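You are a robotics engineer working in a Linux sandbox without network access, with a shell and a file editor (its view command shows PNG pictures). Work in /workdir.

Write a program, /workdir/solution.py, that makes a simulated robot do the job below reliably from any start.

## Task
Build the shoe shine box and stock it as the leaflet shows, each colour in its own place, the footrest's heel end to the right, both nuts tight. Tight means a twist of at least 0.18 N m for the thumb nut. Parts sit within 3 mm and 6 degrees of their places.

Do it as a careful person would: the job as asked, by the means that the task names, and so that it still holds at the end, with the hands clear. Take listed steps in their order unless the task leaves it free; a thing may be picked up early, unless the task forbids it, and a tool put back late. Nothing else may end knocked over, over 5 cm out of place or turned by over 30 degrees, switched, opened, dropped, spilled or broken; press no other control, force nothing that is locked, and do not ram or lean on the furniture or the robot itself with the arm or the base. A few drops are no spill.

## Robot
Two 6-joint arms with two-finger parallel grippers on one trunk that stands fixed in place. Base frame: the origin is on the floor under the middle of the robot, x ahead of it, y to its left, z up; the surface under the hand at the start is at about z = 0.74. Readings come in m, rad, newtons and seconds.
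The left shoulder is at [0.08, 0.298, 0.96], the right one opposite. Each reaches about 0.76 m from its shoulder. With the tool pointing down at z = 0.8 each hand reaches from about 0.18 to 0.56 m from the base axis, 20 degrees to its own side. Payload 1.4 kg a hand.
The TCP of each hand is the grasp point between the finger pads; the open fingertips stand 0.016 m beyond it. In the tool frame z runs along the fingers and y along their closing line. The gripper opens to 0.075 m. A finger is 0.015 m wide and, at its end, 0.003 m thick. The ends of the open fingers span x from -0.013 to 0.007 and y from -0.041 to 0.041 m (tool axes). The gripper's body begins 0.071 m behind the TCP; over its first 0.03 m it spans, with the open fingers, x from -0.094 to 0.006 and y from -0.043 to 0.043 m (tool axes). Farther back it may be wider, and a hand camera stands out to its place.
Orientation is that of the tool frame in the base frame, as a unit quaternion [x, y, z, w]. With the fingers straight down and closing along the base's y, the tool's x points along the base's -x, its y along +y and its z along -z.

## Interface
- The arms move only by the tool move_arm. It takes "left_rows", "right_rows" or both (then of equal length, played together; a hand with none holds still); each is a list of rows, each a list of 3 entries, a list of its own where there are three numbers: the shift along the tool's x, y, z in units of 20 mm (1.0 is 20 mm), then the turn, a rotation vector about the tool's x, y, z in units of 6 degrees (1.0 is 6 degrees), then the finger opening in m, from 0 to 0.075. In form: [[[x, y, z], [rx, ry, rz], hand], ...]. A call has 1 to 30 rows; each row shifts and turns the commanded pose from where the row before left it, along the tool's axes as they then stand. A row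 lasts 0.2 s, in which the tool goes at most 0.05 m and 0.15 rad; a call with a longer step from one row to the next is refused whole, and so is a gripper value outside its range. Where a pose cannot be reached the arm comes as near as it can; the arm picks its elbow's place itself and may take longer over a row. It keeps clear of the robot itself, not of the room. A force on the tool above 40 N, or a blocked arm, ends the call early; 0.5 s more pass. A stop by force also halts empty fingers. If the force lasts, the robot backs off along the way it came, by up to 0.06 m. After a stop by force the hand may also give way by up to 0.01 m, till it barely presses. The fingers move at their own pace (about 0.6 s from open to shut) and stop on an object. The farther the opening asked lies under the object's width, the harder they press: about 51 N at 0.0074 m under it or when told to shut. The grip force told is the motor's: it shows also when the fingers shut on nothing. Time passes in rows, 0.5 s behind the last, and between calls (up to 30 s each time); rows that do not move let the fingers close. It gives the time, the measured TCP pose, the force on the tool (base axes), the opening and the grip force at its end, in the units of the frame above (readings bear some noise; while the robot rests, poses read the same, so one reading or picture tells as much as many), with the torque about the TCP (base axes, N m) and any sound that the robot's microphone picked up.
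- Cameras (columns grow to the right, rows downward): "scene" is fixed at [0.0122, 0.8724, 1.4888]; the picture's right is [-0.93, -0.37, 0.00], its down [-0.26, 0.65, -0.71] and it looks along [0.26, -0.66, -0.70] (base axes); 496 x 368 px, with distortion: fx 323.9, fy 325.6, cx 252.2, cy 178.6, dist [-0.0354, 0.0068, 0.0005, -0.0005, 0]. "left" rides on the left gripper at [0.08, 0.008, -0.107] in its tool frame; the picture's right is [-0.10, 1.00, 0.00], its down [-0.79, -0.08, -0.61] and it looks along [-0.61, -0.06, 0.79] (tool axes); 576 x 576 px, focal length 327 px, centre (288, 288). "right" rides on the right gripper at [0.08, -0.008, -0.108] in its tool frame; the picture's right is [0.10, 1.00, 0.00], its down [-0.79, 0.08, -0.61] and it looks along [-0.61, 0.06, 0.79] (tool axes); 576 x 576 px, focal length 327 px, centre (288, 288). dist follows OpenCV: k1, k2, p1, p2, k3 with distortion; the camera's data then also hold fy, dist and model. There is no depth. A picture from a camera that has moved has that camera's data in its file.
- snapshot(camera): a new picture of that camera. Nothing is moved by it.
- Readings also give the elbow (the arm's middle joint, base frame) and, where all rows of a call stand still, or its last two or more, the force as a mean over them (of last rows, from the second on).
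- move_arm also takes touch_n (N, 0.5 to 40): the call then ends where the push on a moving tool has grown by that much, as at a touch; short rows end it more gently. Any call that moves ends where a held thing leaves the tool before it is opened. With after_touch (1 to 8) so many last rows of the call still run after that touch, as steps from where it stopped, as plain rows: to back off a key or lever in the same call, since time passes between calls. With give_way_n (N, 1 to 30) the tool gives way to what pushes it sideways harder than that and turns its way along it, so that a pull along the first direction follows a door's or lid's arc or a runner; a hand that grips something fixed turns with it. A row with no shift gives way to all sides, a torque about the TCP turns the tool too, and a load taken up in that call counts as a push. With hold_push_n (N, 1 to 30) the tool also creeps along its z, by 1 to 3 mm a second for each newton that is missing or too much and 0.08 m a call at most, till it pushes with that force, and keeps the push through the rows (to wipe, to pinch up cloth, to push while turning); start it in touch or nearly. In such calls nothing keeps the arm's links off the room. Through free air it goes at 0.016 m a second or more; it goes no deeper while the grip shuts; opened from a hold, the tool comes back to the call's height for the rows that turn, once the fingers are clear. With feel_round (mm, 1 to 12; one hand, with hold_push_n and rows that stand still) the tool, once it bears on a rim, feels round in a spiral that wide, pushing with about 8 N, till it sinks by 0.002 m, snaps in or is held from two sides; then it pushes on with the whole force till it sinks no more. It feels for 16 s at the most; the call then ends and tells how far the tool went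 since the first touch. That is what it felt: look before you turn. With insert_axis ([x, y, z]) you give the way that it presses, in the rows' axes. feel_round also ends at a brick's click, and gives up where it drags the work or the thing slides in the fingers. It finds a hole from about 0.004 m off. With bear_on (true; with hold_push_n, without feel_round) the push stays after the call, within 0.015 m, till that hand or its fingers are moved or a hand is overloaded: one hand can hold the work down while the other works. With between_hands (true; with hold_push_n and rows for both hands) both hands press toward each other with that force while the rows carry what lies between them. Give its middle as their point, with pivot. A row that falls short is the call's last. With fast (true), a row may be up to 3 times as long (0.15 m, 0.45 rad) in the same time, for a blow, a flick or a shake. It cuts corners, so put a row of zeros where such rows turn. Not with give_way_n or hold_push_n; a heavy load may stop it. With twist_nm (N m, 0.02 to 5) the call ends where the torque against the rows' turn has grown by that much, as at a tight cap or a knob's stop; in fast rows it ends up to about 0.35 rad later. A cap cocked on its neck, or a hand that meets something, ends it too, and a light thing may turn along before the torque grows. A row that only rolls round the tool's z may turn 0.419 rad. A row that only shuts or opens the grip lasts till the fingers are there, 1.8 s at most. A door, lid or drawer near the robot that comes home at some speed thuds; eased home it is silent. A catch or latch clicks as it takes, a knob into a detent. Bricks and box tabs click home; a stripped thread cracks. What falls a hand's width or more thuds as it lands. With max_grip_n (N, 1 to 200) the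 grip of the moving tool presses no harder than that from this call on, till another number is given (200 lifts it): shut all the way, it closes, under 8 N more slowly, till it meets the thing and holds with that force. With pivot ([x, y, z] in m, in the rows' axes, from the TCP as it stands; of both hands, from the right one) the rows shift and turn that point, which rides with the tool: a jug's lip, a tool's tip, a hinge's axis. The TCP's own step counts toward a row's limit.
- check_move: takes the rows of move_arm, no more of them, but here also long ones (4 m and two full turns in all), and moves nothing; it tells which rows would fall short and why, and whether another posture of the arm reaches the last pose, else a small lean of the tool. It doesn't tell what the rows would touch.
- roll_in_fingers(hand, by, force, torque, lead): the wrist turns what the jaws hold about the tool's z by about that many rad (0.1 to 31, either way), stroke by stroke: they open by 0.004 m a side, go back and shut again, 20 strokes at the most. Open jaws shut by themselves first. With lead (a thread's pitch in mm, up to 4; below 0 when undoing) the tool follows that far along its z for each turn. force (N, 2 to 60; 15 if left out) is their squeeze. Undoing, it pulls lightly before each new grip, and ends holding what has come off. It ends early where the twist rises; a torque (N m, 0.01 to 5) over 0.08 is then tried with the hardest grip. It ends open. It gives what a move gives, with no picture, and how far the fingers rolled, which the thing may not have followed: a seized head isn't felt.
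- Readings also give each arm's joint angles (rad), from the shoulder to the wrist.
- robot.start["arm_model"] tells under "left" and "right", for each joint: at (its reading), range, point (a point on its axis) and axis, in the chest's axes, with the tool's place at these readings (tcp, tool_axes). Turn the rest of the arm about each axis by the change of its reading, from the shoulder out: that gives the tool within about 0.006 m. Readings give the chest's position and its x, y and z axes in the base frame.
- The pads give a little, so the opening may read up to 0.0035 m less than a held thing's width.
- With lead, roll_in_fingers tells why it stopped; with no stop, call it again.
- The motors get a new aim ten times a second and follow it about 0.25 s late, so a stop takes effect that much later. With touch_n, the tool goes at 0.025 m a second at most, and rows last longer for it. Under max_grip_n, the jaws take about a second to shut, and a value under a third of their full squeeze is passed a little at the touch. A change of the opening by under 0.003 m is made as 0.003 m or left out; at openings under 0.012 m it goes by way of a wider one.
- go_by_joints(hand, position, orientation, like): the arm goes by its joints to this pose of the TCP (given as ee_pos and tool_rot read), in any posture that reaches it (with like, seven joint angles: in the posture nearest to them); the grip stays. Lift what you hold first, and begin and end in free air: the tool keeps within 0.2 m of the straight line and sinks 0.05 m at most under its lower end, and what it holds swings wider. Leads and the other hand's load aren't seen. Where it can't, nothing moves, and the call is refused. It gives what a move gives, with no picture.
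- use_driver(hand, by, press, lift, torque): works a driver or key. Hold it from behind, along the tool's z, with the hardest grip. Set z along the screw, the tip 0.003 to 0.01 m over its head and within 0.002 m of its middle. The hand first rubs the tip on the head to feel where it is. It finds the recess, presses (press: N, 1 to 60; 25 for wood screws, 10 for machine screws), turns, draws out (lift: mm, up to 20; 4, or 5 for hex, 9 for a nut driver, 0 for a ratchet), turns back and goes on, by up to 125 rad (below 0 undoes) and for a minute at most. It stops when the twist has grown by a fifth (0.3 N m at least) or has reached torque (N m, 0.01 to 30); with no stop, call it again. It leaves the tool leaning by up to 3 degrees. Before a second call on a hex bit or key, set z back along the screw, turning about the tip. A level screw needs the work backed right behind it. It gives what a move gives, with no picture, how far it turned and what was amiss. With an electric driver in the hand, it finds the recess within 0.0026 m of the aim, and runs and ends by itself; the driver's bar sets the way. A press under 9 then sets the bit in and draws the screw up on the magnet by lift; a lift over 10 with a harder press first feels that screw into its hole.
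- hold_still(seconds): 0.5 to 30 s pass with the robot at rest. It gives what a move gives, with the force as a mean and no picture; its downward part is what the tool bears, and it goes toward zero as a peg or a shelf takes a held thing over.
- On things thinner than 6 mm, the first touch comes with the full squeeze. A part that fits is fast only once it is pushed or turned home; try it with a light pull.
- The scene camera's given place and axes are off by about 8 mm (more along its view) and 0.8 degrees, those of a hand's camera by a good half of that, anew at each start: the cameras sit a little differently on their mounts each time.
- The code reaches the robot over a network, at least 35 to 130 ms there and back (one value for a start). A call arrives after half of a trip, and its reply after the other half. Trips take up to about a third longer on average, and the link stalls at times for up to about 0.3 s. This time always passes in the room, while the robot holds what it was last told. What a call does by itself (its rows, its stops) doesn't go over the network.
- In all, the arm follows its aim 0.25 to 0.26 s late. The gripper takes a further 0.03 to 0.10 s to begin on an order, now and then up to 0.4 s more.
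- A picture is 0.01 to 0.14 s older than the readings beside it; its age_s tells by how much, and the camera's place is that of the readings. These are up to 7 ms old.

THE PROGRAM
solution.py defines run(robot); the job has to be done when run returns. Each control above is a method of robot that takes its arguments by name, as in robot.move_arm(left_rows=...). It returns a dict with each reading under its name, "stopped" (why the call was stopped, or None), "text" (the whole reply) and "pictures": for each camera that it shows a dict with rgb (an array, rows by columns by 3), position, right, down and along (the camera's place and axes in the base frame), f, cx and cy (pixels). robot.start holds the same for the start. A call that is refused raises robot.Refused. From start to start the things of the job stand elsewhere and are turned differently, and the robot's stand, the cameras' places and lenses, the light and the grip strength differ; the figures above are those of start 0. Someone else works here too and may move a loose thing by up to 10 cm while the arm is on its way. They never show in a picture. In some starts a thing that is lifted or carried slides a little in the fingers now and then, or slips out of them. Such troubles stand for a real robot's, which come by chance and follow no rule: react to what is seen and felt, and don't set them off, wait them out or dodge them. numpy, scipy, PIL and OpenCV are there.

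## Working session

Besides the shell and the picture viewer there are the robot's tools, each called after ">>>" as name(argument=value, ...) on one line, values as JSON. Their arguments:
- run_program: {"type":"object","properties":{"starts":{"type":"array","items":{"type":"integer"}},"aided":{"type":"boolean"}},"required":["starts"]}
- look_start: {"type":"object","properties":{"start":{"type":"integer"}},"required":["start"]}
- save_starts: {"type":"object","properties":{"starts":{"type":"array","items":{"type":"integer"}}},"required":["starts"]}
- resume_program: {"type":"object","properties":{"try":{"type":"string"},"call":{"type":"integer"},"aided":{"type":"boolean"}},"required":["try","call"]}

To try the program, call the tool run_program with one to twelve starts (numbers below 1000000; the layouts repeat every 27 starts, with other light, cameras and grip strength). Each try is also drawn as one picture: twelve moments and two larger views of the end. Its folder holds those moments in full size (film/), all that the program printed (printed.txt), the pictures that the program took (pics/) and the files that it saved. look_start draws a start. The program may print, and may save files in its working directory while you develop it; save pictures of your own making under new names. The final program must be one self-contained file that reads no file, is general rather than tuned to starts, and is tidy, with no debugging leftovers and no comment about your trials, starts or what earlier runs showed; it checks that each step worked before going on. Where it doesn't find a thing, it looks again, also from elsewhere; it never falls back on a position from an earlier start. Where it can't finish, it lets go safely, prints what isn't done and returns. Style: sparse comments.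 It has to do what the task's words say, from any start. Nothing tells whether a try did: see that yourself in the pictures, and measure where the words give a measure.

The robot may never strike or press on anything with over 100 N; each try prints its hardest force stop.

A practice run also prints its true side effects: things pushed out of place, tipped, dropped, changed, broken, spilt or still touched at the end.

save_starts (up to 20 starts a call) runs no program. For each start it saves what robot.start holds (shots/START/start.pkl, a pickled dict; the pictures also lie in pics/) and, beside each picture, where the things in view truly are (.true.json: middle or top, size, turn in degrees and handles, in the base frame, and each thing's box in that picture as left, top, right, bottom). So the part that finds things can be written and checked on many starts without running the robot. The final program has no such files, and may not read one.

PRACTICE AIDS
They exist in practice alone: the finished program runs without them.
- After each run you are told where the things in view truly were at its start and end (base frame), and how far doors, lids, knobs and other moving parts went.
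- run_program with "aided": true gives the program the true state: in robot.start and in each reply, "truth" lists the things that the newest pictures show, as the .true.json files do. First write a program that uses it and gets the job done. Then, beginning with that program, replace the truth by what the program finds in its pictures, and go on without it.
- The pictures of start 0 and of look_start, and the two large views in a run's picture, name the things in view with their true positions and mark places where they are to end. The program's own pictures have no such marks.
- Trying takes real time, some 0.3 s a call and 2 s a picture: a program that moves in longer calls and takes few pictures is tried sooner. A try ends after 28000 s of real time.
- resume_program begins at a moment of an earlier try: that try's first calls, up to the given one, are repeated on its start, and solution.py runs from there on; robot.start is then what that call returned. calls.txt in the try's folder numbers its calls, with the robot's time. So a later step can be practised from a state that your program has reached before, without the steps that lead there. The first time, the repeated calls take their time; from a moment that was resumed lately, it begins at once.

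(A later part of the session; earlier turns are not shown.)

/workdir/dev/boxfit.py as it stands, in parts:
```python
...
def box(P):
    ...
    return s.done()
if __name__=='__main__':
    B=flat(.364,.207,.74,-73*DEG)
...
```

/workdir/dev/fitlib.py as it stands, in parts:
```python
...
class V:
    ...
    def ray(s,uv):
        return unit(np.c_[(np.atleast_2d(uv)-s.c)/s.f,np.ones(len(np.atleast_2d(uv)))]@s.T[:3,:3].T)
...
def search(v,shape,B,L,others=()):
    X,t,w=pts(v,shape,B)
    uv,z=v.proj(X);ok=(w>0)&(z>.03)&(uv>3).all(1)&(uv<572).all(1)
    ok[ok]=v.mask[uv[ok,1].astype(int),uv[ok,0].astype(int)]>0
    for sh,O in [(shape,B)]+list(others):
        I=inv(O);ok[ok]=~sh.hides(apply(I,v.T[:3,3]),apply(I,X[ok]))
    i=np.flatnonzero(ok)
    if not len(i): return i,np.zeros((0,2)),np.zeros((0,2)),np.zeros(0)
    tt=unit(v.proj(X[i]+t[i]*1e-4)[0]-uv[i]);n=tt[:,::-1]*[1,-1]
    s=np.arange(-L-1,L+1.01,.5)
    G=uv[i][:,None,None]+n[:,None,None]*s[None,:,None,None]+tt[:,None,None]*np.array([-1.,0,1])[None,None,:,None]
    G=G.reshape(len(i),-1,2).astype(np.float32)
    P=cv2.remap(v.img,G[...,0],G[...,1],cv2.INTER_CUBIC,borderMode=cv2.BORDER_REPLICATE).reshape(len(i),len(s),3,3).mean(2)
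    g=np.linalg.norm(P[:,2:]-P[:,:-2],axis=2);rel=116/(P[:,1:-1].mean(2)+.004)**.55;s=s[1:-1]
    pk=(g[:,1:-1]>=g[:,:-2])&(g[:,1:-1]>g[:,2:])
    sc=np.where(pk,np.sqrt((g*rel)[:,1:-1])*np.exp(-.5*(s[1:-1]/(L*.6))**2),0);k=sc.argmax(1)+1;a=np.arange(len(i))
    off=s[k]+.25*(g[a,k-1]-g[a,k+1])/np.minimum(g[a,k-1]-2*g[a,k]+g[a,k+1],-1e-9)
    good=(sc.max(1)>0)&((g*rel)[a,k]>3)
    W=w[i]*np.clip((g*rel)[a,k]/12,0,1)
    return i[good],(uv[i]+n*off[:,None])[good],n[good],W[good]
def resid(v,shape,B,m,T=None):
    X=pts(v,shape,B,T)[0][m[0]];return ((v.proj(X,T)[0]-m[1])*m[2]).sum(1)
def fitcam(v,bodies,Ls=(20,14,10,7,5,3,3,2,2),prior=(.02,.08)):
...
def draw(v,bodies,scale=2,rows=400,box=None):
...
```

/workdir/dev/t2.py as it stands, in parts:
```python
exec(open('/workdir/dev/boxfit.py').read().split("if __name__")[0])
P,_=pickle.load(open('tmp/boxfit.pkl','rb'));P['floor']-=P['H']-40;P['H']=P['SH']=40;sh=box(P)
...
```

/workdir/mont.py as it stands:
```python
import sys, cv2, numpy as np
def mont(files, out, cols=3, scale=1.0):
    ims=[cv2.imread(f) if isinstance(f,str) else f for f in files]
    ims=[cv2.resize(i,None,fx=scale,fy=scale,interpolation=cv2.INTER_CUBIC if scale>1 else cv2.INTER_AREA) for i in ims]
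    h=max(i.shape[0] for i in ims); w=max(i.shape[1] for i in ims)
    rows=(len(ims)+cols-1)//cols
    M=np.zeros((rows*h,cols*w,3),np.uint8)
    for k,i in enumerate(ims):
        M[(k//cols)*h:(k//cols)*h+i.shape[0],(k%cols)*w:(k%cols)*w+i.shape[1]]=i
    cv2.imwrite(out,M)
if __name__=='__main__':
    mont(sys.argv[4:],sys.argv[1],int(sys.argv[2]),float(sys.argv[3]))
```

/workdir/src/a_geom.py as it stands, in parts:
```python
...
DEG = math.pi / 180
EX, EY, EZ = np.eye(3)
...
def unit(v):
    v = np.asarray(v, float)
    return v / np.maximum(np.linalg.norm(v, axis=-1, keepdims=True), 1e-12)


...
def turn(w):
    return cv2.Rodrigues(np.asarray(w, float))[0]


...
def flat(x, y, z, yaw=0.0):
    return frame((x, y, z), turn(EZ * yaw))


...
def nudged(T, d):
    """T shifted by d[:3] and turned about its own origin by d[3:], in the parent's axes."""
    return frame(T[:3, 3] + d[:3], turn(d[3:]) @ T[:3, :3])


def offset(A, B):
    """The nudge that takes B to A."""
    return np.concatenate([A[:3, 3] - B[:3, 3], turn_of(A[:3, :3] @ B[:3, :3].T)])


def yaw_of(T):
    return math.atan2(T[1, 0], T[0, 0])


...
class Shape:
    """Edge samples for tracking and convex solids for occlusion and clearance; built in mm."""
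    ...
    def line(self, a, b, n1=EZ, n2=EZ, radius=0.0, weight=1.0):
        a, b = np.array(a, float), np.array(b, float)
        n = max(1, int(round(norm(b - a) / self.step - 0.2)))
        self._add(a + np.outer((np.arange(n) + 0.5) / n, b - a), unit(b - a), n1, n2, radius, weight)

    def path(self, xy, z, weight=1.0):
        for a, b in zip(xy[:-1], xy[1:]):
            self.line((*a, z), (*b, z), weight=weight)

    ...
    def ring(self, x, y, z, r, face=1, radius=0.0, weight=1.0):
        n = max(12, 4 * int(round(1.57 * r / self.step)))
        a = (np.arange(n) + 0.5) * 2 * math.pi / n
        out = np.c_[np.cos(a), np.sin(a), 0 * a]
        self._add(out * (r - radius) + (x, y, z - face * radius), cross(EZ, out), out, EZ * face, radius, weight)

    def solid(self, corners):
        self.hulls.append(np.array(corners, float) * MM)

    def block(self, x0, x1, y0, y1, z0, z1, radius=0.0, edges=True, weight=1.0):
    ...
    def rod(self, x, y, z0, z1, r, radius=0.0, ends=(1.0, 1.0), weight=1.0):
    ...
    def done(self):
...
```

View /workdir/tmp/a.png

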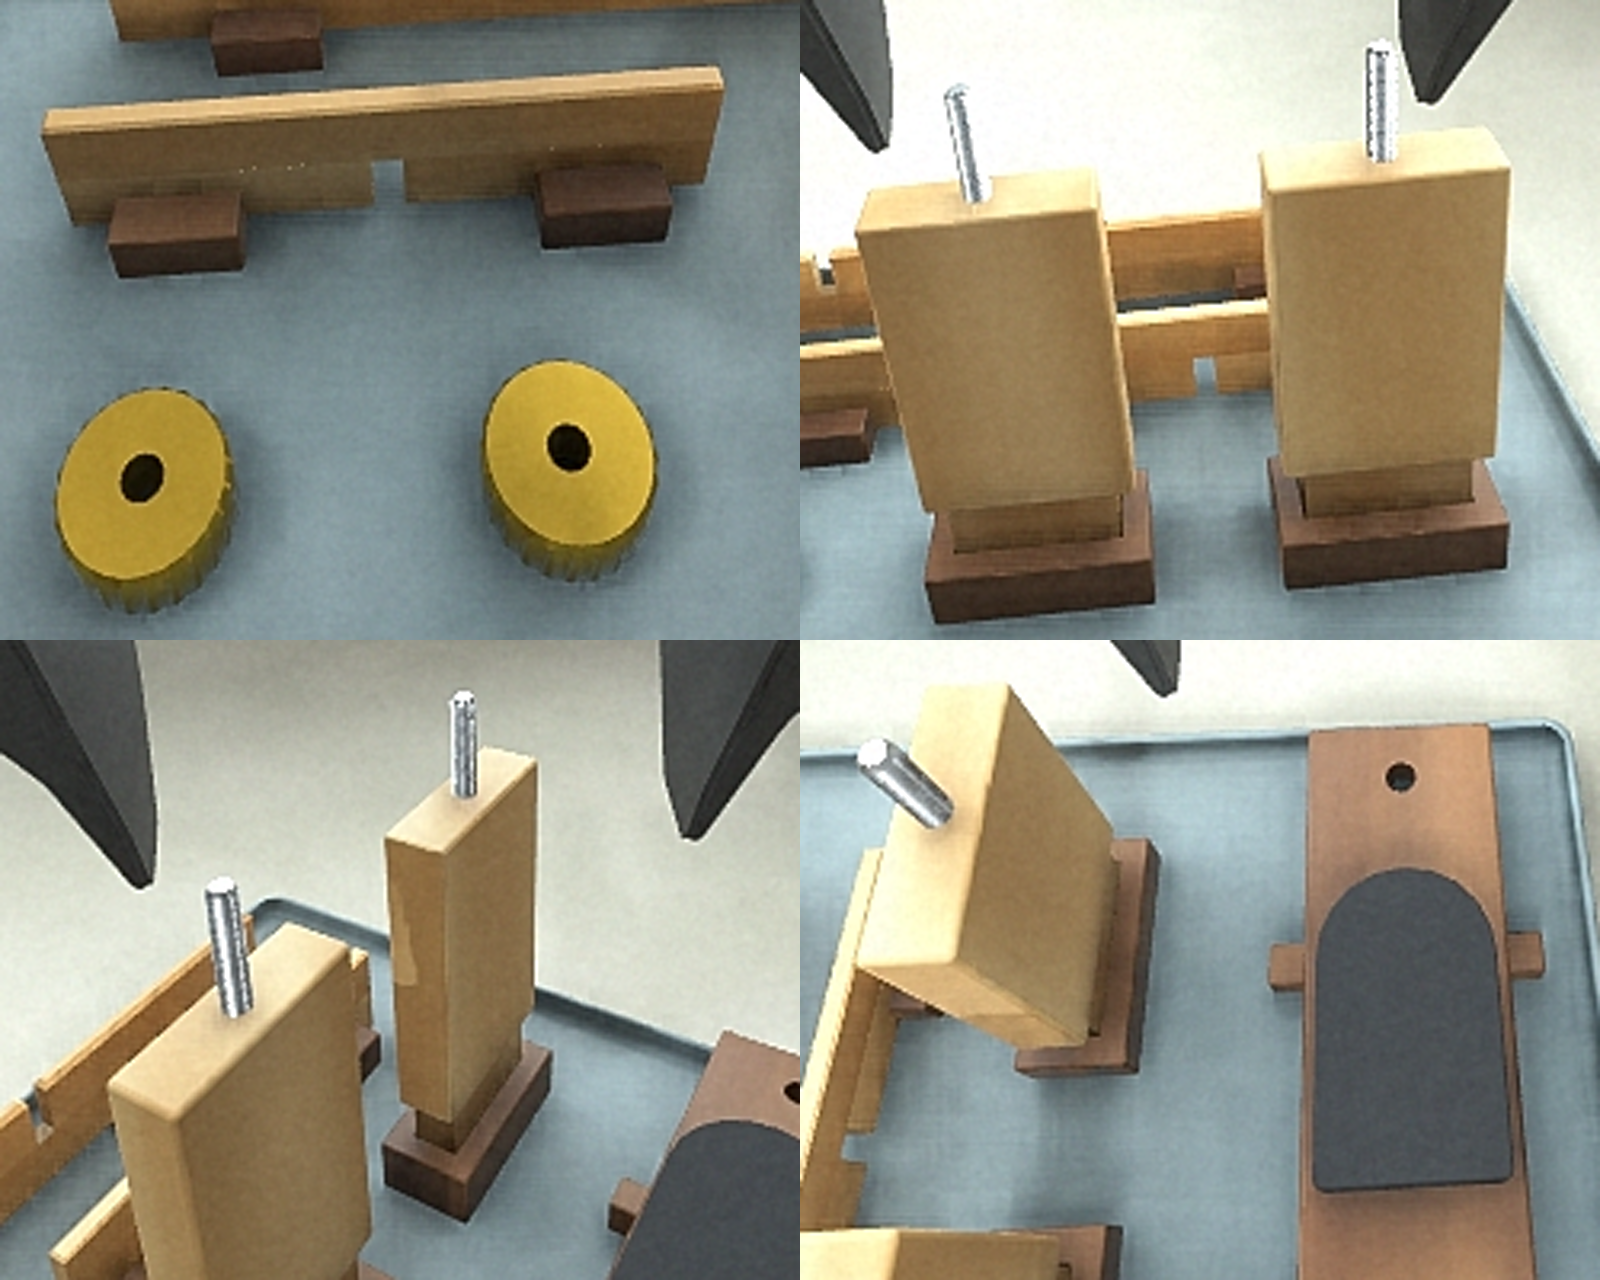

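View /workdir/tmp/b.png

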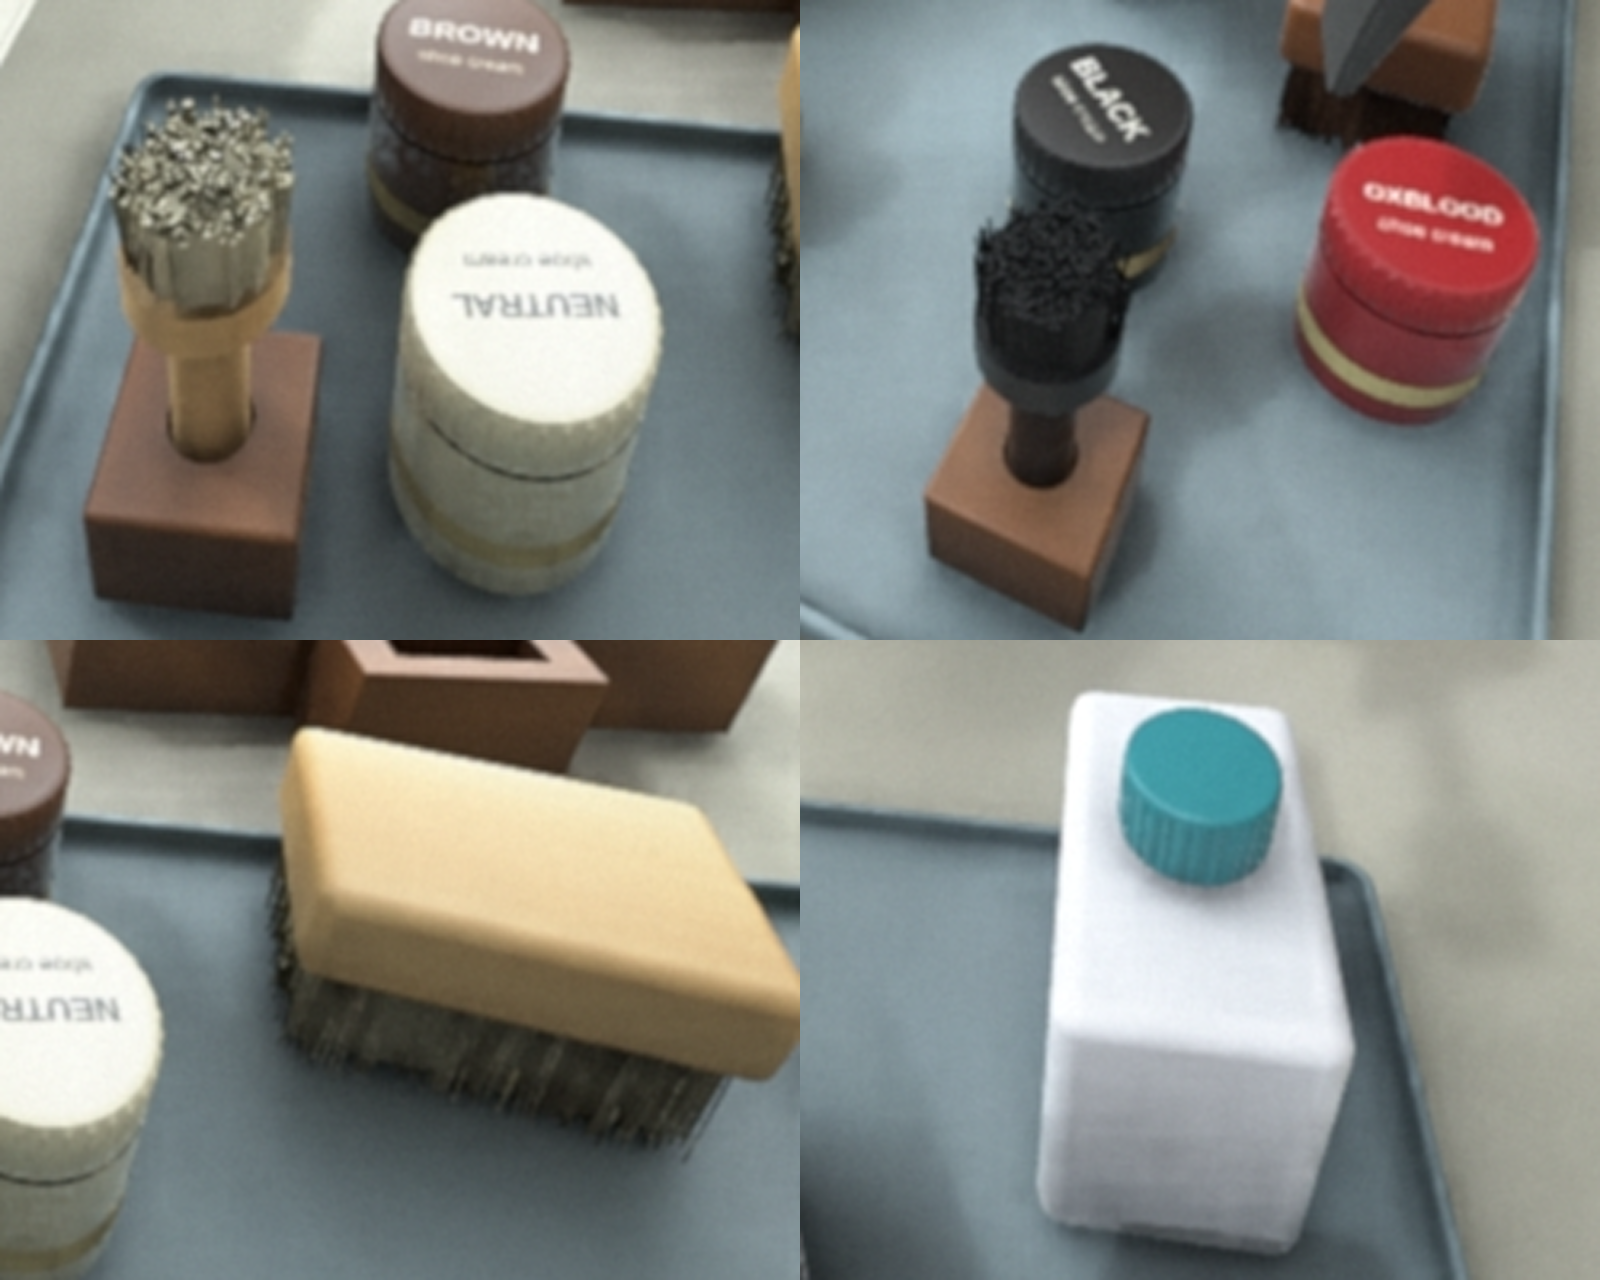

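```bash
cd /workdir; export OMP_NUM_THREADS=1 OPENBLAS_NUM_THREADS=1; sed -i 's/rel=116\/(P\[:,1:-1\].mean(2)+.004)/rel=116\/(np.maximum(P[:,1:-1].mean(2),0)+.004)/' dev/fitlib.py
cat > dev/parts0.py <<'E'
exec(open('/workdir/dev/boxfit.py').read().split("if __name__")[0])
BOXP=pickle.load(open('/workdir/tmp/boxfit.pkl','rb'))[0];BOX=box(BOXP)
class N:
    def __init__(s,d): s.__dict__.update(d)
def plank(L,t,H,notches,nw,z0,z1,top):
    s=Shape(3.03)
    xs=[-L]+[x+k*nw for x in notches for k in(-1,1)]+[L]
    s.block(-L,L,-t,t,*((0,z0) if top else (z1,H)),edges=False)
    for a,b in zip(xs[::2],xs[1::2]):
        s.block(a,b,-t,t,0,H,edges=False)
        for y in(-t,t): s.line((a,y,H if top else 0),(b,y,H if top else 0),weight=1 if top else .4)
    for y in(-t,t):
        s.line((-L,y,0 if top else H),(L,y,0 if top else H),weight=.4 if top else 1)
        for x in(-L,L): s.line((x,y,0),(x,y,H))
        for x in notches:
            for k in(-1,1): s.line((x+k*nw,y,z0),(x+k*nw,y,z1))
            s.line((x-nw,y,z0 if top else z1),(x+nw,y,z0 if top else z1))
    for x in (xs if top else (-L,L)): s.line((x,-t,H),(x,t,H))
    return s.done()
def m_long(p): return plank(p.L,p.t,p.H,(-p.nx,p.nx),p.nw,p.nz,p.H,True)
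def m_short(p): return plank(p.L,p.t,p.H,(p.nx,),p.nw,0,p.nz,False)
def m_upright(p):
    s=Shape(3.03);s.block(-p.t,p.t,-p.w,p.w,p.z0,p.z1,p.r);s.block(-p.tt,p.tt,-p.tw,p.tw,0,p.z0+1);s.rod(0,0,p.z1-1,p.z2,p.sr,ends=(0,1));return s.done()
def m_nut(p):
    s=Shape(2.03);s.rod(0,0,0,p.H,p.r,ends=(.3,1));s.ring(0,0,p.H,p.hr);return s.done()
def m_foot(p):
    s=Shape(3.03);s.block(-p.L,p.L,-p.w,p.w,0,p.t)
    for k in(1,-1): s.ring(k*p.hx,0,p.t,p.hr)
    a=np.linspace(-np.pi/2,np.pi/2,13)
    heel=[(p.h0,-p.hw)]+[(p.h1+(p.h2-p.h1)*np.cos(b),p.hw*np.sin(b)) for b in a]+[(p.h0,p.hw),(p.h0,-p.hw)]
    s.path(heel,p.hz);s.path(heel,p.t,.5);s.solid([(*q,z) for q in heel for z in(p.t,p.hz)])
    sole=[(p.s0,-p.sw0),(p.s0,p.sw0),(p.s1,p.sw1),(p.s2,p.sw2),(p.s2,-p.sw2),(p.s1,-p.sw1),(p.s0,-p.sw0)]
    for a,b in zip(sole[:-1],sole[1:]):
        a=np.array(a);b=np.array(b);u=unit(b-a)*6.1
        for z,w in((p.sz,1),(p.t,.5)): s.line((*(a+u),z),(*(b-u),z),weight=w)
    s.solid([(*q,z) for q in sole for z in(p.t,p.sz)])
    return s.done()
def m_jar(p):
    s=Shape(3.03);s.rod(0,0,0,p.z,p.r,p.b,ends=(.5,0));s.rod(0,0,p.z,p.H,p.R,p.e,ends=(.3,1));return s.done()
def m_dauber(p):
    s=Shape(2.53);s.rod(0,0,0,p.z0,p.sr,ends=(1,0));s.rod(0,0,p.z0,p.z1,p.r,.7,ends=(1,.5));s.rod(0,0,p.z1,p.H,p.br,2,ends=(0,.4),weight=.4);return s.done()
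def m_brush(p):
    s=Shape(3.03);s.block(-p.L,p.L,-p.w,p.w,p.z,p.H,p.r);s.block(-p.bl,p.bl,-p.bw,p.bw,0,p.z+1,weight=.2);return s.done()
def m_carton(p):
    s=Shape(3.03);s.block(-p.L,p.L,-p.w,p.w,0,p.H);return s.done()
def m_bottle(p):
    s=Shape(3.03);s.block(-p.L,p.L,-p.w,p.w,0,p.H,p.r);s.rod(0,0,p.H,p.z,p.cr,p.ce);return s.done()
def m_blk(p):
    s=Shape(3.03);s.block(-p.L,p.L,-p.w,p.w,0,p.H);return s.done()
def m_hold(p):
    s=Shape(3.03)
    for x in(1,-1):
        for k in(1,-1): s.block(x*p.x0,x*p.x1,k*p.y0,k*p.y1,0,p.H)
    return s.done()
def m_bars(p):
    s=Shape(3.03)
    for x in(1,-1): s.block(x*p.x0,x*p.x1,-p.w,p.w,0,p.H)
    return s.done()
def m_tray(p):
    s=Shape(5.03);s.block(-p.L,p.L,-p.w,p.w,0,3.9,edges=False)
    for k in(1,-1):
        s.line((-p.L+12,k*(p.w-p.r),p.H-p.r),(p.L-12,k*(p.w-p.r),p.H-p.r),EY*k,EZ,p.r)
        s.line((k*(p.L-p.r),-p.w+12,p.H-p.r),(k*(p.L-p.r),p.w-12,p.H-p.r),EX*k,EZ,p.r)
    return s.done()
M=dict(long=(m_long,dict(L=134.5,t=2.5,H=31,nx=44.5,nw=2.9,nz=15.5)),short=(m_short,dict(L=61.5,t=2.5,H=31,nx=0,nw=2.9,nz=15.5)),
 upright=(m_upright,dict(t=8,w=25,z0=25,z1=112,r=1.5,tt=6,tw=20,z2=137,sr=3)),nut=(m_nut,dict(H=12,r=14,hr=3.5)),
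 foot=(m_foot,dict(L=168,w=25,t=12,hx=153,hr=4,h0=60,h1=105,h2=127,hw=22,hz=26,s0=22,sw0=22,s1=-70,sw1=24,s2=-125,sw2=12,sz=17)),
 jar=(m_jar,dict(z=34,r=20,b=1.5,H=46,R=20,e=1.5)),dauber=(m_dauber,dict(z0=50,sr=6,z1=60,r=12,H=78,br=11)),
 brush=(m_brush,dict(L=39,w=24,z=26,H=48,r=4,bl=35,bw=20)),carton=(m_carton,dict(L=39,w=24,H=64)),bottle=(m_bottle,dict(L=39,w=24,H=70,r=4,z=86,cr=14,ce=1)),
 ublk=(m_blk,dict(L=13,w=27,H=15)),dblk=(m_blk,dict(L=16,w=16,H=25)),shold=(m_hold,dict(x0=27,x1=50,y0=3.2,y1=13,H=11)),lhold=(m_hold,dict(x0=88,x1=112,y0=3.2,y1=13,H=11)),
 bars=(m_bars,dict(x0=95,x1=105,w=35,H=10)),ltray=(m_tray,dict(L=175,w=120,H=10,r=1.5)),rtray=(m_tray,dict(L=175,w=120,H=10,r=1.5)))
def mk(k,P=None): return BOX if k=='box' else M[k][0](N(P or M[k][1]))
def bodies(B):
    S={k:mk(k) for k in {b[0] for b in B}};return [(S[k],T) for k,T in B]
def hit(v,uvf,z):
    uv=np.array([575-uvf[0],399-uvf[1]]);r=v.ray(uv)[0];return v.T[:3,3]+r*(z-v.T[2,3])/r[2]
def bundle(vs,B,fixed,L=2.5,its=4,hold={},free_z=()):
    kinds=sorted({b[0] for b in B}-{'box'});keys=[(k,q) for k in kinds for q in M[k][1]]
    P0={k:dict(M[k][1]) for k in kinds};nk=len(keys);nb=len(B)
    for it in range(its):
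        bs=bodies(B);dS={(k,q):mk(k,{**M[k][1],q:M[k][1][q]+.003}) for k,q in keys};n=nk+6*len(vs)+4*nb
        H=np.zeros((n,n));g=np.zeros(n);allr=[]
        for j,v in enumerate(vs):
            for i,(sh,T) in enumerate(bs):
                m=search(v,sh,T,L,bs[:i]+bs[i+1:])
                if not len(m[0]): continue
                r=resid(v,sh,T,m);J=np.zeros((len(r),n));allr.append(r)
                for a,kq in enumerate(keys):
                    if kq[0]==B[i][0] and len(dS[kq].edges)==len(sh.edges): J[:,a]=(resid(v,dS[kq],T,m)-r)/.003
                for a,e in enumerate(np.eye(6)): J[:,nk+6*j+a]=(resid(v,sh,T,m,nudged(v.T,e*1e-5))-r)/1e-5
                for a,e in enumerate(np.eye(6)[[0,1,2,5]]): J[:,nk+6*len(vs)+4*i+a]=(resid(v,sh,nudged(T,e*1e-5),m)-r)/1e-5
                w=m[3]/(1+(r/(.18*L))**2);c=np.flatnonzero(np.abs(J).sum(0));Jc=J[:,c];H[np.ix_(c,c)]+=Jc.T@(Jc*w[:,None]);g[c]+=Jc.T@(w*r)
        for a,(k,q) in enumerate(keys):
            w=1e5 if (k,q) in hold else .05;H[a,a]+=w+.3;g[a]+=w*(M[k][1][q]-hold.get((k,q),P0[k][q]))
        for a in range(6*len(vs)): H[nk+a,nk+a]+=1e3
        for i in range(nb):
            o=nk+6*len(vs)+4*i;H[o:o+4,o:o+4]+=np.diag([1e11]*4 if i in fixed else [1e5,1e5,1e5 if B[i][0] in free_z else 1e12,1e2])
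        d=-np.linalg.solve(H,g)
        for a,(k,q) in enumerate(keys): M[k][1][q]+=float(np.clip(d[a],-3,3))
        for j,v in enumerate(vs): v.T=nudged(v.T,d[nk+6*j:][:6])
        for i in range(nb): e=d[nk+6*len(vs)+4*i:][:4];B[i]=(B[i][0],nudged(B[i][1],np.r_[e[:3],0,0,e[3]]))
    r=np.abs(np.concatenate(allr));print('median',np.median(r),len(r))
def report(B):
    for k in sorted({b[0] for b in B}-{'box'}): print(k,{q:round(x,2) for q,x in M[k][1].items()})
    for k,T in B: print(k,(T[:3,3]*1e3).round(1),round(yaw_of(T)/DEG,1),end='; ')
    print()
def multistart(v,bs,n=10):
    best=None
    for k in range(n):
        v.T=nudged(v.read,np.r_[np.random.randn(3)*.005,np.random.randn(3)*.025]*(k>0))
        fitcam(v,bs,(22,14,9,6,4,2.5))
        sc=sum((np.abs(resid(v,sh,T,search(v,sh,T,2,[b for b in bs if b[1] is not T])))<.8).sum() for sh,T in bs)
        if best is None or sc>best[0]: best=(sc,v.T.copy())
    v.T=best[1];o=offset(v.T,v.read);print(v.name[-9:],best[0],(o[:3]*1e3).round(1),(o[3:]/DEG).round(1))
from mont import mont
E
cat > dev/p1.py <<'E'
exec(open('/workdir/dev/parts0.py').read())
B=[('box',flat(.364,.207,.74,-73*DEG)),('long',flat(.256,.623,.746,16*DEG)),('short',flat(.196,.559,.746,16*DEG)),('short',flat(.34,.6,.746,16*DEG)),
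('upright',flat(.311,.54,.746,-74*DEG)),('upright',flat(.392,.563,.746,-74*DEG)),('foot',flat(.303,.454,.754,16*DEG))]
vs=[V(f'runs/005_start0/lt{i}.pkl') for i in (0,1,2,3,4,5,6,7,8,9,10,12)]
bs=bodies(B)
for v in vs: multistart(v,bs,8)
pickle.dump((B,[v.T for v in vs]),open('tmp/p1.pkl','wb'))
mont([draw(v,bs,1) for v in vs],'tmp/a.png',3,1)
E
cat > dev/p2.py <<'E'
exec(open('/workdir/dev/parts0.py').read())
B=[('box',flat(.364,.207,.74,-73*DEG))]+[('jar',flat(x,y,.744)) for x,y in((.354,-.172),(.296,-.029),(.368,-.241),(.316,-.082))]+[('dauber',flat(x,y,.746)) for x,y in((.291,-.201),(.271,-.103))]+[('brush',flat(x,y,.744,a*DEG)) for x,y,a in((.473,-.117,40),(.452,-.206,12),(.4,-.023,2))]
vs=[V(f'runs/005_start0/rt{i}.pkl') for i in range(11)]
bs=bodies(B)
for v in vs: multistart(v,bs,8)
pickle.dump((B,[v.T for v in vs]),open('tmp/p2.pkl','wb'))
mont([draw(v,bs,1) for v in vs],'tmp/b.png',3,1)
E
(time python3 dev/p1.py > tmp/o1.txt) 2>&1 | grep real & python3 dev/p2.py; wait; cat tmp/o1.txt
```

```text
real	0m30.748s
0/rt0.pkl 1068 [ 2.5 -0.4 -0.9] [0.9 0.5 0.5]
0/rt1.pkl 857 [-1.2  0.  -3.2] [0.1 0.9 0.4]
0/rt2.pkl 532 [ 3.2 -5.2  0.8] [1.5 0.4 0.8]
0/rt3.pkl 730 [2.1 0.2 0.3] [0.4 0.9 0.7]
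0/rt4.pkl 799 [ 0.8 -0.2 -1.2] [0.1 0.7 1. ]
0/rt5.pkl 844 [-2.8  0.   0.4] [-0.3  0.1  1.1]
0/rt6.pkl 571 [ 2.9  0.8 -0.1] [0.1 1.  1.5]
0/rt7.pkl 184 [1.4 2.6 0.8] [0.2 0.6 1.1]
0/rt8.pkl 1353 [-1.7  1.8  0.9] [0.2 0.  0.9]
0/rt9.pkl 53 [ 26.8 -15.6   5.3] [4.2 8.  1.7]
/rt10.pkl 240 [ 2.3 -1.8  0.1] [0.2 0.7 0.9]
0/lt0.pkl 1299 [ 6.4 -7.9 10.7] [-1.3  1.9  1.9]
0/lt1.pkl 1041 [10.4 -0.6 10. ] [-2.7  2.   2. ]
0/lt2.pkl 1325 [ 3.2 -6.   5.5] [-1.3  2.3  2.3]
0/lt3.pkl 585 [ 6.3 -5.3 12.6] [-1.   2.8  2. ]
0/lt4.pkl 773 [  6.6 -10.3  11.1] [-1.   1.9  2. ]
0/lt5.pkl 662 [11.3 -4.9  8. ] [-1.4  2.6  2.5]
0/lt6.pkl 554 [ 8.9 -5.9  5.7] [-0.8  1.7  2.5]
0/lt7.pkl 515 [  3.4 -10.   17.6] [-3.3  1.1  2.4]
0/lt8.pkl 327 [-2.5  3.3  1.2] [-0.2 -1.3  0.1]
0/lt9.pkl 273 [-18.  -19.6 -22. ] [ 4.8 -2.  -2.7]
/lt10.pkl 443 [  7.  -19.9  -0.9] [1.3 1.4 1.6]
/lt12.pkl 616 [ 6.1 -7.6 11. ] [-2.   2.8  2.3]
```

View /workdir/tmp/a.png

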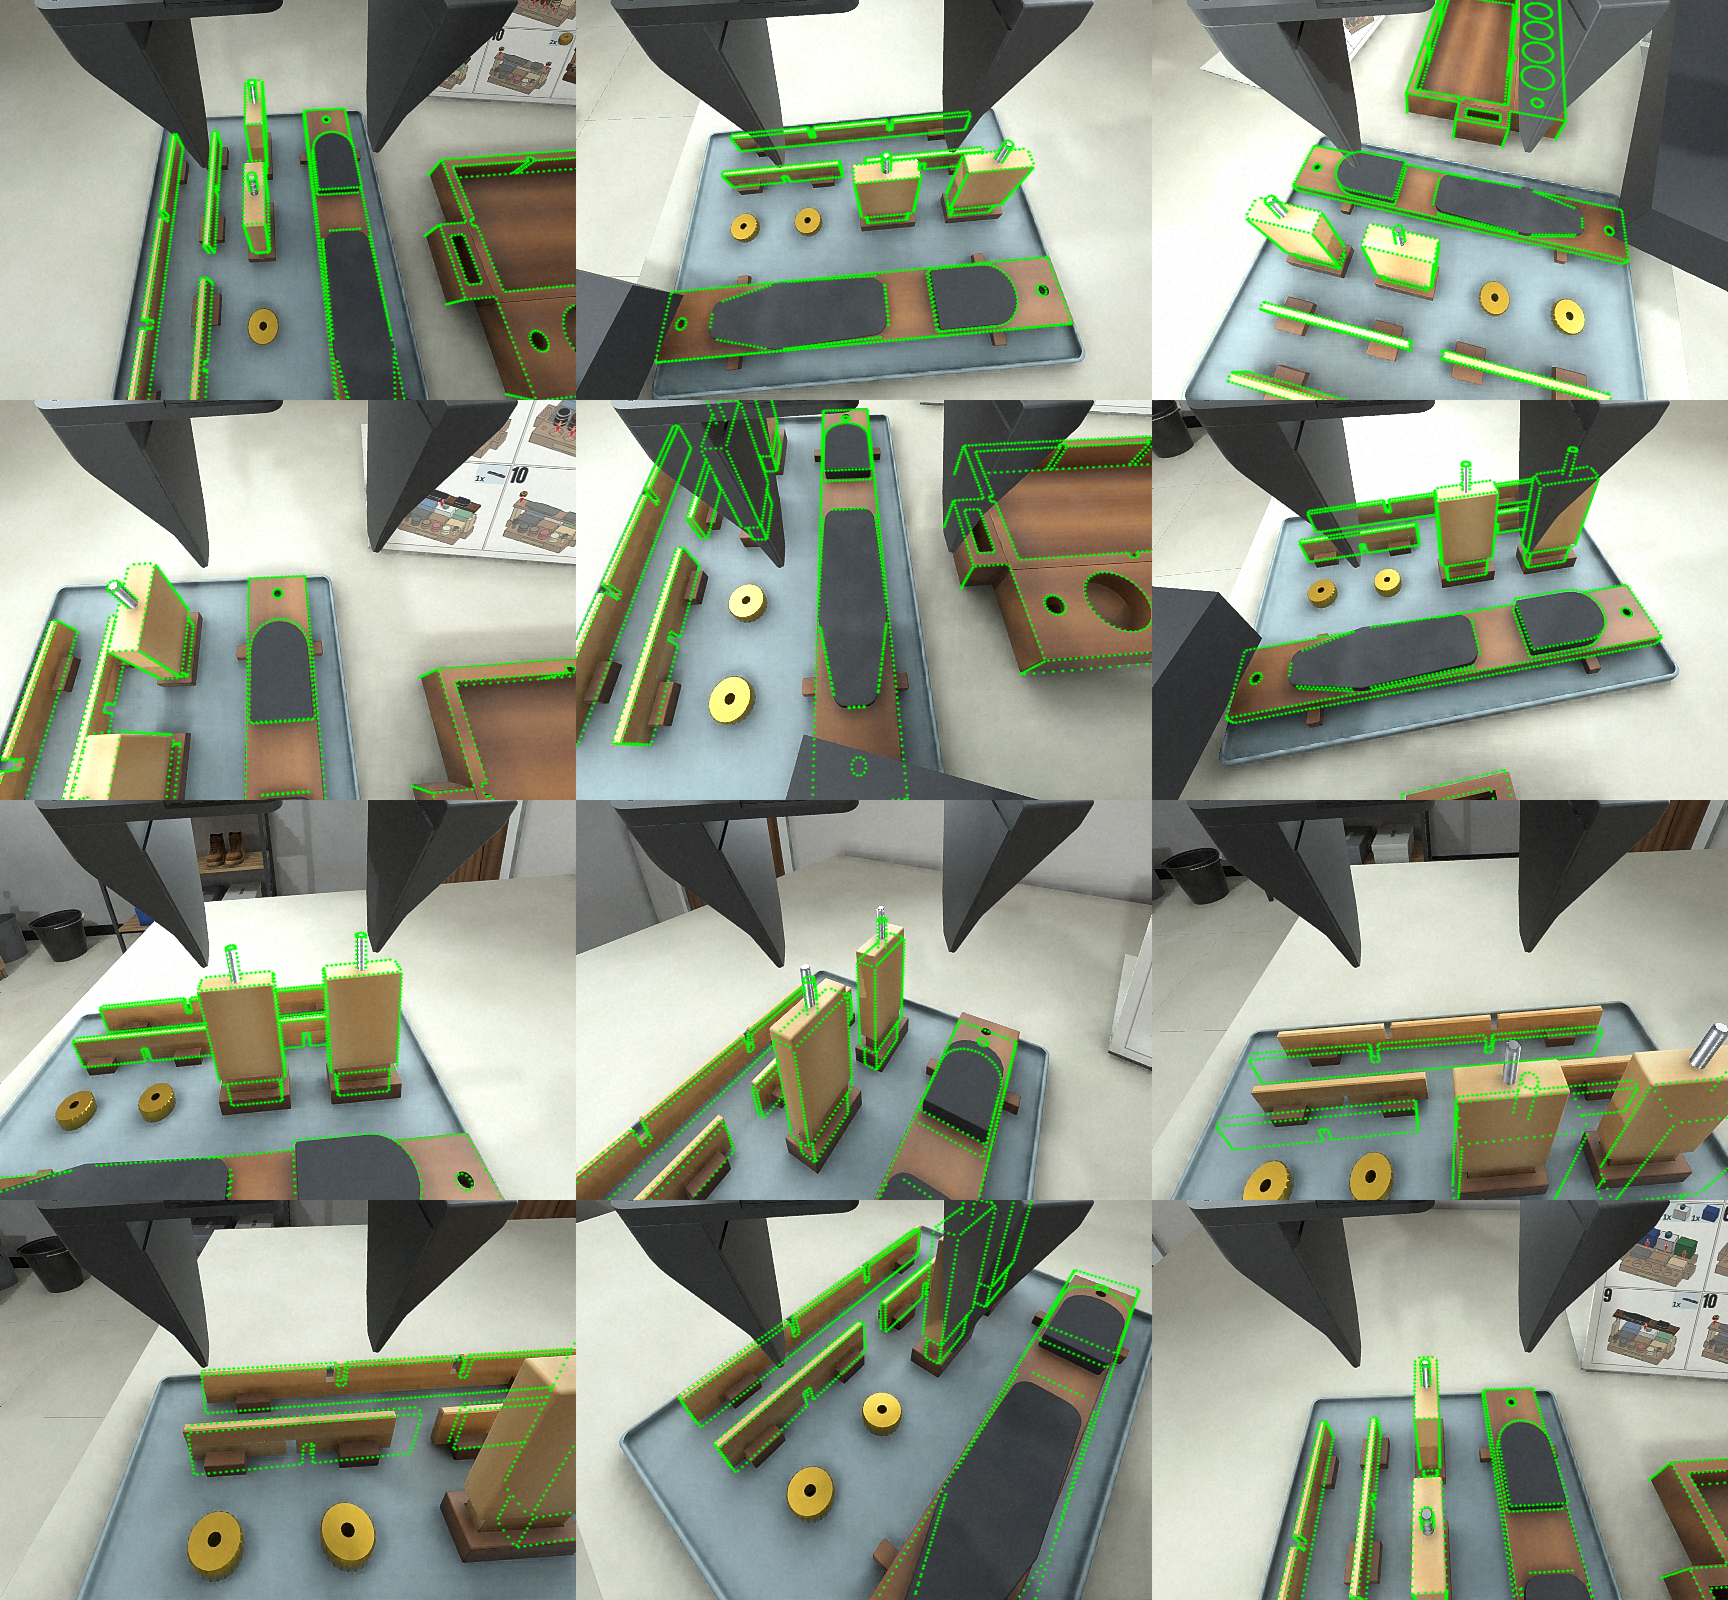

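```bash
cd /workdir; export OMP_NUM_THREADS=1 OPENBLAS_NUM_THREADS=1; 
cat > dev/p1.py <<'E'
exec(open('/workdir/dev/parts0.py').read())
B,Ts=pickle.load(open('tmp/p1.pkl','rb'))
vs=[V(f'runs/005_start0/lt{i}.pkl') for i in (0,1,2,3,4,5,6,7,8,9,10,12)]
for v,T in zip(vs,Ts): v.T=T
v=vs[1]
for uv in((744-576,226),(807-576,220)): p=hit(v,uv,.756);B.append(('nut',flat(p[0],p[1],.744)))
c=np.array([hit(v,uv,.749) for uv in((712-576,133),(998-576,110),(1084-576,358),(652-576,396))]);m=c.mean(0);print((c-m)@turn(EZ*16*DEG))
B.append(('ltray',flat(m[0],m[1],.74,16*DEG)))
for k,T in list(B):
    h={'long':'lhold','short':'shold','upright':'ublk','foot':'bars'}.get(k)
    if h: T=T.copy();T[2,3]=.744;B.append((h,T))
M['ltray'][1].update(L=float(np.abs((c-m)@turn(EZ*16*DEG))[:,0].mean()*1e3),w=float(np.abs((c-m)@turn(EZ*16*DEG))[:,1].mean()*1e3))
good=[vs[i] for i in(0,1,2,3,4,5,6,11)]
hold={('long','L'):134.5,('foot','L'):168,('upright','z2'):137}
for L in(7,5,4,3): bundle(good,B,[0],L,2,hold)
report(B)
bs=bodies(B)
for i in(7,8,9,10):
    v=vs[i];v.read=nudged(v.read,np.array([.007,-.006,.009,-.022,.038,.04]));multistart(v,bs,6)
for L in(4,3,2.5,2): bundle(vs,B,[0],L,2,hold)
report(B)
pickle.dump((B,[v.T for v in vs],{k:M[k][1] for k in M}),open('tmp/p1b.pkl','wb'))
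mont([draw(vs[i],bodies(B),2,box=(100,0,500,330)) for i in(1,6,7,9)],'tmp/a.png',2,1)
E
cat > dev/p2.py <<'E'
exec(open('/workdir/dev/parts0.py').read())
B,Ts=pickle.load(open('tmp/p2.pkl','rb'))
vs=[V(f'runs/005_start0/rt{i}.pkl') for i in range(11)]
for v,T in zip(vs,Ts): v.T=T
vs[9].T=nudged(vs[9].read,np.array([.002,0,0,.005,.012,.017]))
def rect(v,uvs,z):
    c=np.array([hit(v,uv,z) for uv in uvs]);m=c.mean(0);d=c[1]-c[0]+c[2]-c[3];a=math.atan2(d[1],d[0]);print((c-m)@turn(EZ*a));return m,a
m,a=rect(vs[10],[(777-576,1461-1200),(849-576,1381-1200),(896-576,1395-1200),(849-576,1484-1200)],.808);B.append(('carton',flat(m[0],m[1],.744,a)))
m,a=rect(vs[10],[(982-576,1338-1200),(1075-576,1352-1200),(1073-576,1327-1200),(990-576,1315-1200)],.804);B.append(('carton',flat(m[0],m[1],.74,a)))
m,a=rect(vs[7],[(855-576,958-800),(868-576,900-800),(920-576,902-800),(923-576,962-800)],.808);B.append(('bottle',flat(m[0],m[1],.744,a)))
M['bottle'][1].update(H=64,z=80)
c=np.array([hit(vs[3],(38,622-400),.749),hit(vs[7],(945-576,953-800),.749),hit(vs[2],(1635-1152,187),.749),hit(vs[2],(1206-1152,287),.749)]);m=c.mean(0);e=(c-m)@turn(EZ*12*DEG);print(e)
B.append(('rtray',flat(m[0],m[1],.74,12*DEG)));M['rtray'][1].update(L=float(np.abs(e[:,0]).mean()*1e3),w=float(np.abs(e[:,1]).mean()*1e3))
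for k,T in list(B):
    if k=='dauber': B.append(('dblk',flat(T[0,3],T[1,3],.744,12*DEG)))
hold={('jar','H'):46,('brush','H'):48,('carton','H'):64,('dauber','H'):78}
for L in(8,6,5,4,3,2.5): bundle(vs,B,[0],L,2,hold)
report(B)
pickle.dump((B,[v.T for v in vs],{k:M[k][1] for k in M}),open('tmp/p2b.pkl','wb'))
mont([draw(vs[i],bodies(B),2,box=(60,0,460,330)) for i in(3,5,7,9)],'tmp/b.png',2,1)
E
(time python3 dev/p1.py > tmp/o1.txt) 2>&1 | tail -5 & python3 dev/p2.py; wait; cat tmp/o1.txt
```

```text
[[-0.0423  0.0212  0.    ]
 [ 0.0377  0.0185  0.    ]
 [ 0.0404 -0.0185  0.    ]
 [-0.0357 -0.0212  0.    ]]
[[-0.0475 -0.0267  0.    ]
 [ 0.0349 -0.0259  0.    ]
 [ 0.048   0.0259  0.    ]
 [-0.0354  0.0267  0.    ]]
[[-0.0424  0.0228  0.    ]
 [ 0.0385  0.0229  0.    ]
 [ 0.0431 -0.0229  0.    ]
 [-0.0392 -0.0228  0.    ]]
[[-0.1741  0.1378  0.    ]
 [ 0.1786 -0.1416  0.    ]
 [-0.1751 -0.1365 -0.    ]
 [ 0.1707  0.1403  0.    ]]
median 0.44597062841058466 15198
median 0.2864849567413197 15239
median 0.266857691109194 15198
median 0.25310429930689043 15187
median 0.24364198744295318 15128
median 0.23741456121206095 15028
bottle {'L': 39.46, 'w': 24.19, 'H': 64.45, 'r': 5.94, 'z': 85.05, 'cr': 14.27, 'ce': 4.75}
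brush {'L': 38.83, 'w': 23.77, 'z': 26.3, 'H': 48.0, 'r': 3.16, 'bl': 35.26, 'bw': 20.13}
carton {'L': 38.96, 'w': 23.72, 'H': 64.0}
dauber {'z0': 56.07, 'sr': 6.22, 'z1': 57.05, 'r': 12.23, 'H': 78.0, 'br': 11.89}
dblk {'L': 15.76, 'w': 15.73, 'H': 23.76}
jar {'z': 31.11, 'r': 19.71, 'b': 0.35, 'H': 46.0, 'R': 19.82, 'e': 1.24}
rtray {'L': 173.31, 'w': 138.27, 'H': 12.43, 'r': 0.8}
box [364. 207. 740.] -73.0; jar [ 356.8 -173.3  744. ] -0.0; jar [297.8 -29.5 744. ] 0.0; jar [ 371.8 -241.9  744. ] 0.0; jar [318.7 -82.6 744. ] 0.0; dauber [ 294.3 -202.5  746. ] 0.0; dauber [ 272.9 -104.2  746. ] -0.0; brush [ 475.9 -116.4  744. ] 40.6; brush [ 455.5 -206.2  744. ] 12.2; brush [402.  -22.2 744. ] 2.5; carton [524.8 -10.1 744. ] 12.2; carton [741.  -78.8 740. ] -74.3; bottle [ 562.5 -182.8  744. ] 12.3; rtray [ 419.1 -123.3  740. ] 12.3; dblk [ 294.4 -202.4  744. ] 12.5; dblk [ 272.8 -104.1  744. ] 13.1; 

real	0m28.742s
user	0m28.323s
sys	0m0.137s
[[-0.1741  0.1257  0.    ]
 [ 0.1784  0.119   0.    ]
 [ 0.1726 -0.123   0.    ]
 [-0.1769 -0.1217  0.    ]]
median 0.39058872312307136 13468
median 0.25963275879620196 13486
median 0.23571862280369046 13439
median 0.22304347902537136 13464
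bars {'x0': 96.78, 'x1': 105.58, 'w': 34.48, 'H': 9.28}
foot {'L': 168.0, 'w': 24.76, 't': 12.07, 'hx': 153.37, 'hr': 3.97, 'h0': 60.39, 'h1': 105.35, 'h2': 125.19, 'hw': 20.95, 'hz': 25.69, 's0': 20.0, 'sw0': 20.02, 's1': -70.47, 'sw1': 24.21, 's2': -125.65, 'sw2': 11.54, 'sz': 19.39}
lhold {'x0': 88.44, 'x1': 111.8, 'y0': 1.79, 'y1': 10.67, 'H': 11.52}
long {'L': 134.5, 't': 2.5, 'H': 28.86, 'nx': 44.54, 'nw': 3.03, 'nz': 14.5}
ltray {'L': 172.93, 'w': 122.94, 'H': 11.73, 'r': 0.7}
nut {'H': 11.92, 'r': 12.56, 'hr': 3.12}
shold {'x0': 28.29, 'x1': 51.9, 'y0': 2.47, 'y1': 11.88, 'H': 11.44}
short {'L': 61.5, 't': 2.39, 'H': 30.06, 'nx': -0.07, 'nw': 2.94, 'nz': 14.97}
ublk {'L': 12.98, 'w': 26.89, 'H': 15.97}
upright {'t': 7.97, 'w': 24.96, 'z0': 29.1, 'z1': 110.95, 'r': 1.15, 'tt': 5.45, 'tw': 20.78, 'z2': 137.0, 'sr': 2.69}
box [364. 207. 740.] -73.0; long [252.2 622.3 746. ] 16.2; short [192.6 558.  746. ] 16.3; short [337.1 600.1 746. ] 16.1; upright [307.6 539.5 746. ] -73.8; upright [389.3 563.2 746. ] -73.8; foot [301.2 454.  754. ] 16.2; nut [168.2 498.6 744. ] -0.0; nut [230.8 516.8 744. ] 0.0; ltray [280.5 526.1 740. ] 16.3; lhold [252.6 621.1 744. ] 16.2; shold [192.7 557.8 744. ] 16.3; shold [337.1 599.8 744. ] 16.2; ublk [307.6 539.2 744. ] -73.8; ublk [389.4 563.  744. ] -73.7; bars [301.6 453.8 744. ] 16.3; 
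0/lt7.pkl 1062 [-4.1 -5.5 -0.7] [-1.5 -0.4  0.3]
0/lt8.pkl 1170 [ 1.1 -0.8 -0.3] [-1.8 -1.   0.2]
0/lt9.pkl 576 [ 2.5 -1.5  0.3] [-2.2 -1.7  0.9]
/lt10.pkl 1304 [ 0.7 -4.2  1.1] [-1.6 -0.7  0.5]
median 0.2399873137474357 18509
median 0.22332979738711264 18485
median 0.2088552042841911 18466
median 0.1967700272798487 18408
bars {'x0': 97.42, 'x1': 105.46, 'w': 34.51, 'H': 9.75}
foot {'L': 168.0, 'w': 24.86, 't': 12.08, 'hx': 153.42, 'hr': 3.96, 'h0': 60.54, 'h1': 105.11, 'h2': 125.27, 'hw': 20.99, 'hz': 25.71, 's0': 19.92, 'sw0': 19.89, 's1': -70.31, 'sw1': 24.0, 's2': -125.31, 'sw2': 11.77, 'sz': 19.8}
lhold {'x0': 88.37, 'x1': 111.89, 'y0': 1.75, 'y1': 10.74, 'H': 11.51}
long {'L': 134.5, 't': 2.52, 'H': 28.78, 'nx': 44.57, 'nw': 3.02, 'nz': 14.47}
ltray {'L': 172.76, 'w': 122.95, 'H': 11.65, 'r': -0.04}
nut {'H': 12.04, 'r': 12.53, 'hr': 3.2}
shold {'x0': 28.24, 'x1': 51.89, 'y0': 2.76, 'y1': 11.79, 'H': 11.69}
short {'L': 61.53, 't': 2.41, 'H': 30.08, 'nx': -0.06, 'nw': 2.97, 'nz': 15.09}
ublk {'L': 12.9, 'w': 26.85, 'H': 16.12}
upright {'t': 8.04, 'w': 24.94, 'z0': 29.21, 'z1': 111.28, 'r': 1.32, 'tt': 5.78, 'tw': 20.63, 'z2': 137.0, 'sr': 2.89}
box [364. 207. 740.] -73.0; long [252.1 622.4 746. ] 16.2; short [192.6 558.  746. ] 16.3; short [337.  600.1 746. ] 16.1; upright [307.5 539.4 746. ] -73.7; upright [389.2 563.1 746. ] -73.8; foot [301.2 453.9 754. ] 16.2; nut [168.2 498.5 744. ] -0.0; nut [230.7 516.7 744. ] -0.0; ltray [280.4 526.3 740. ] 16.3; lhold [252.5 621.1 744. ] 16.3; shold [192.7 557.8 744. ] 16.3; shold [336.9 600.  744. ] 16.2; ublk [307.6 539.2 744. ] -73.8; ublk [389.4 563.1 744. ] -73.7; bars [301.5 453.7 744. ] 16.3; 
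```

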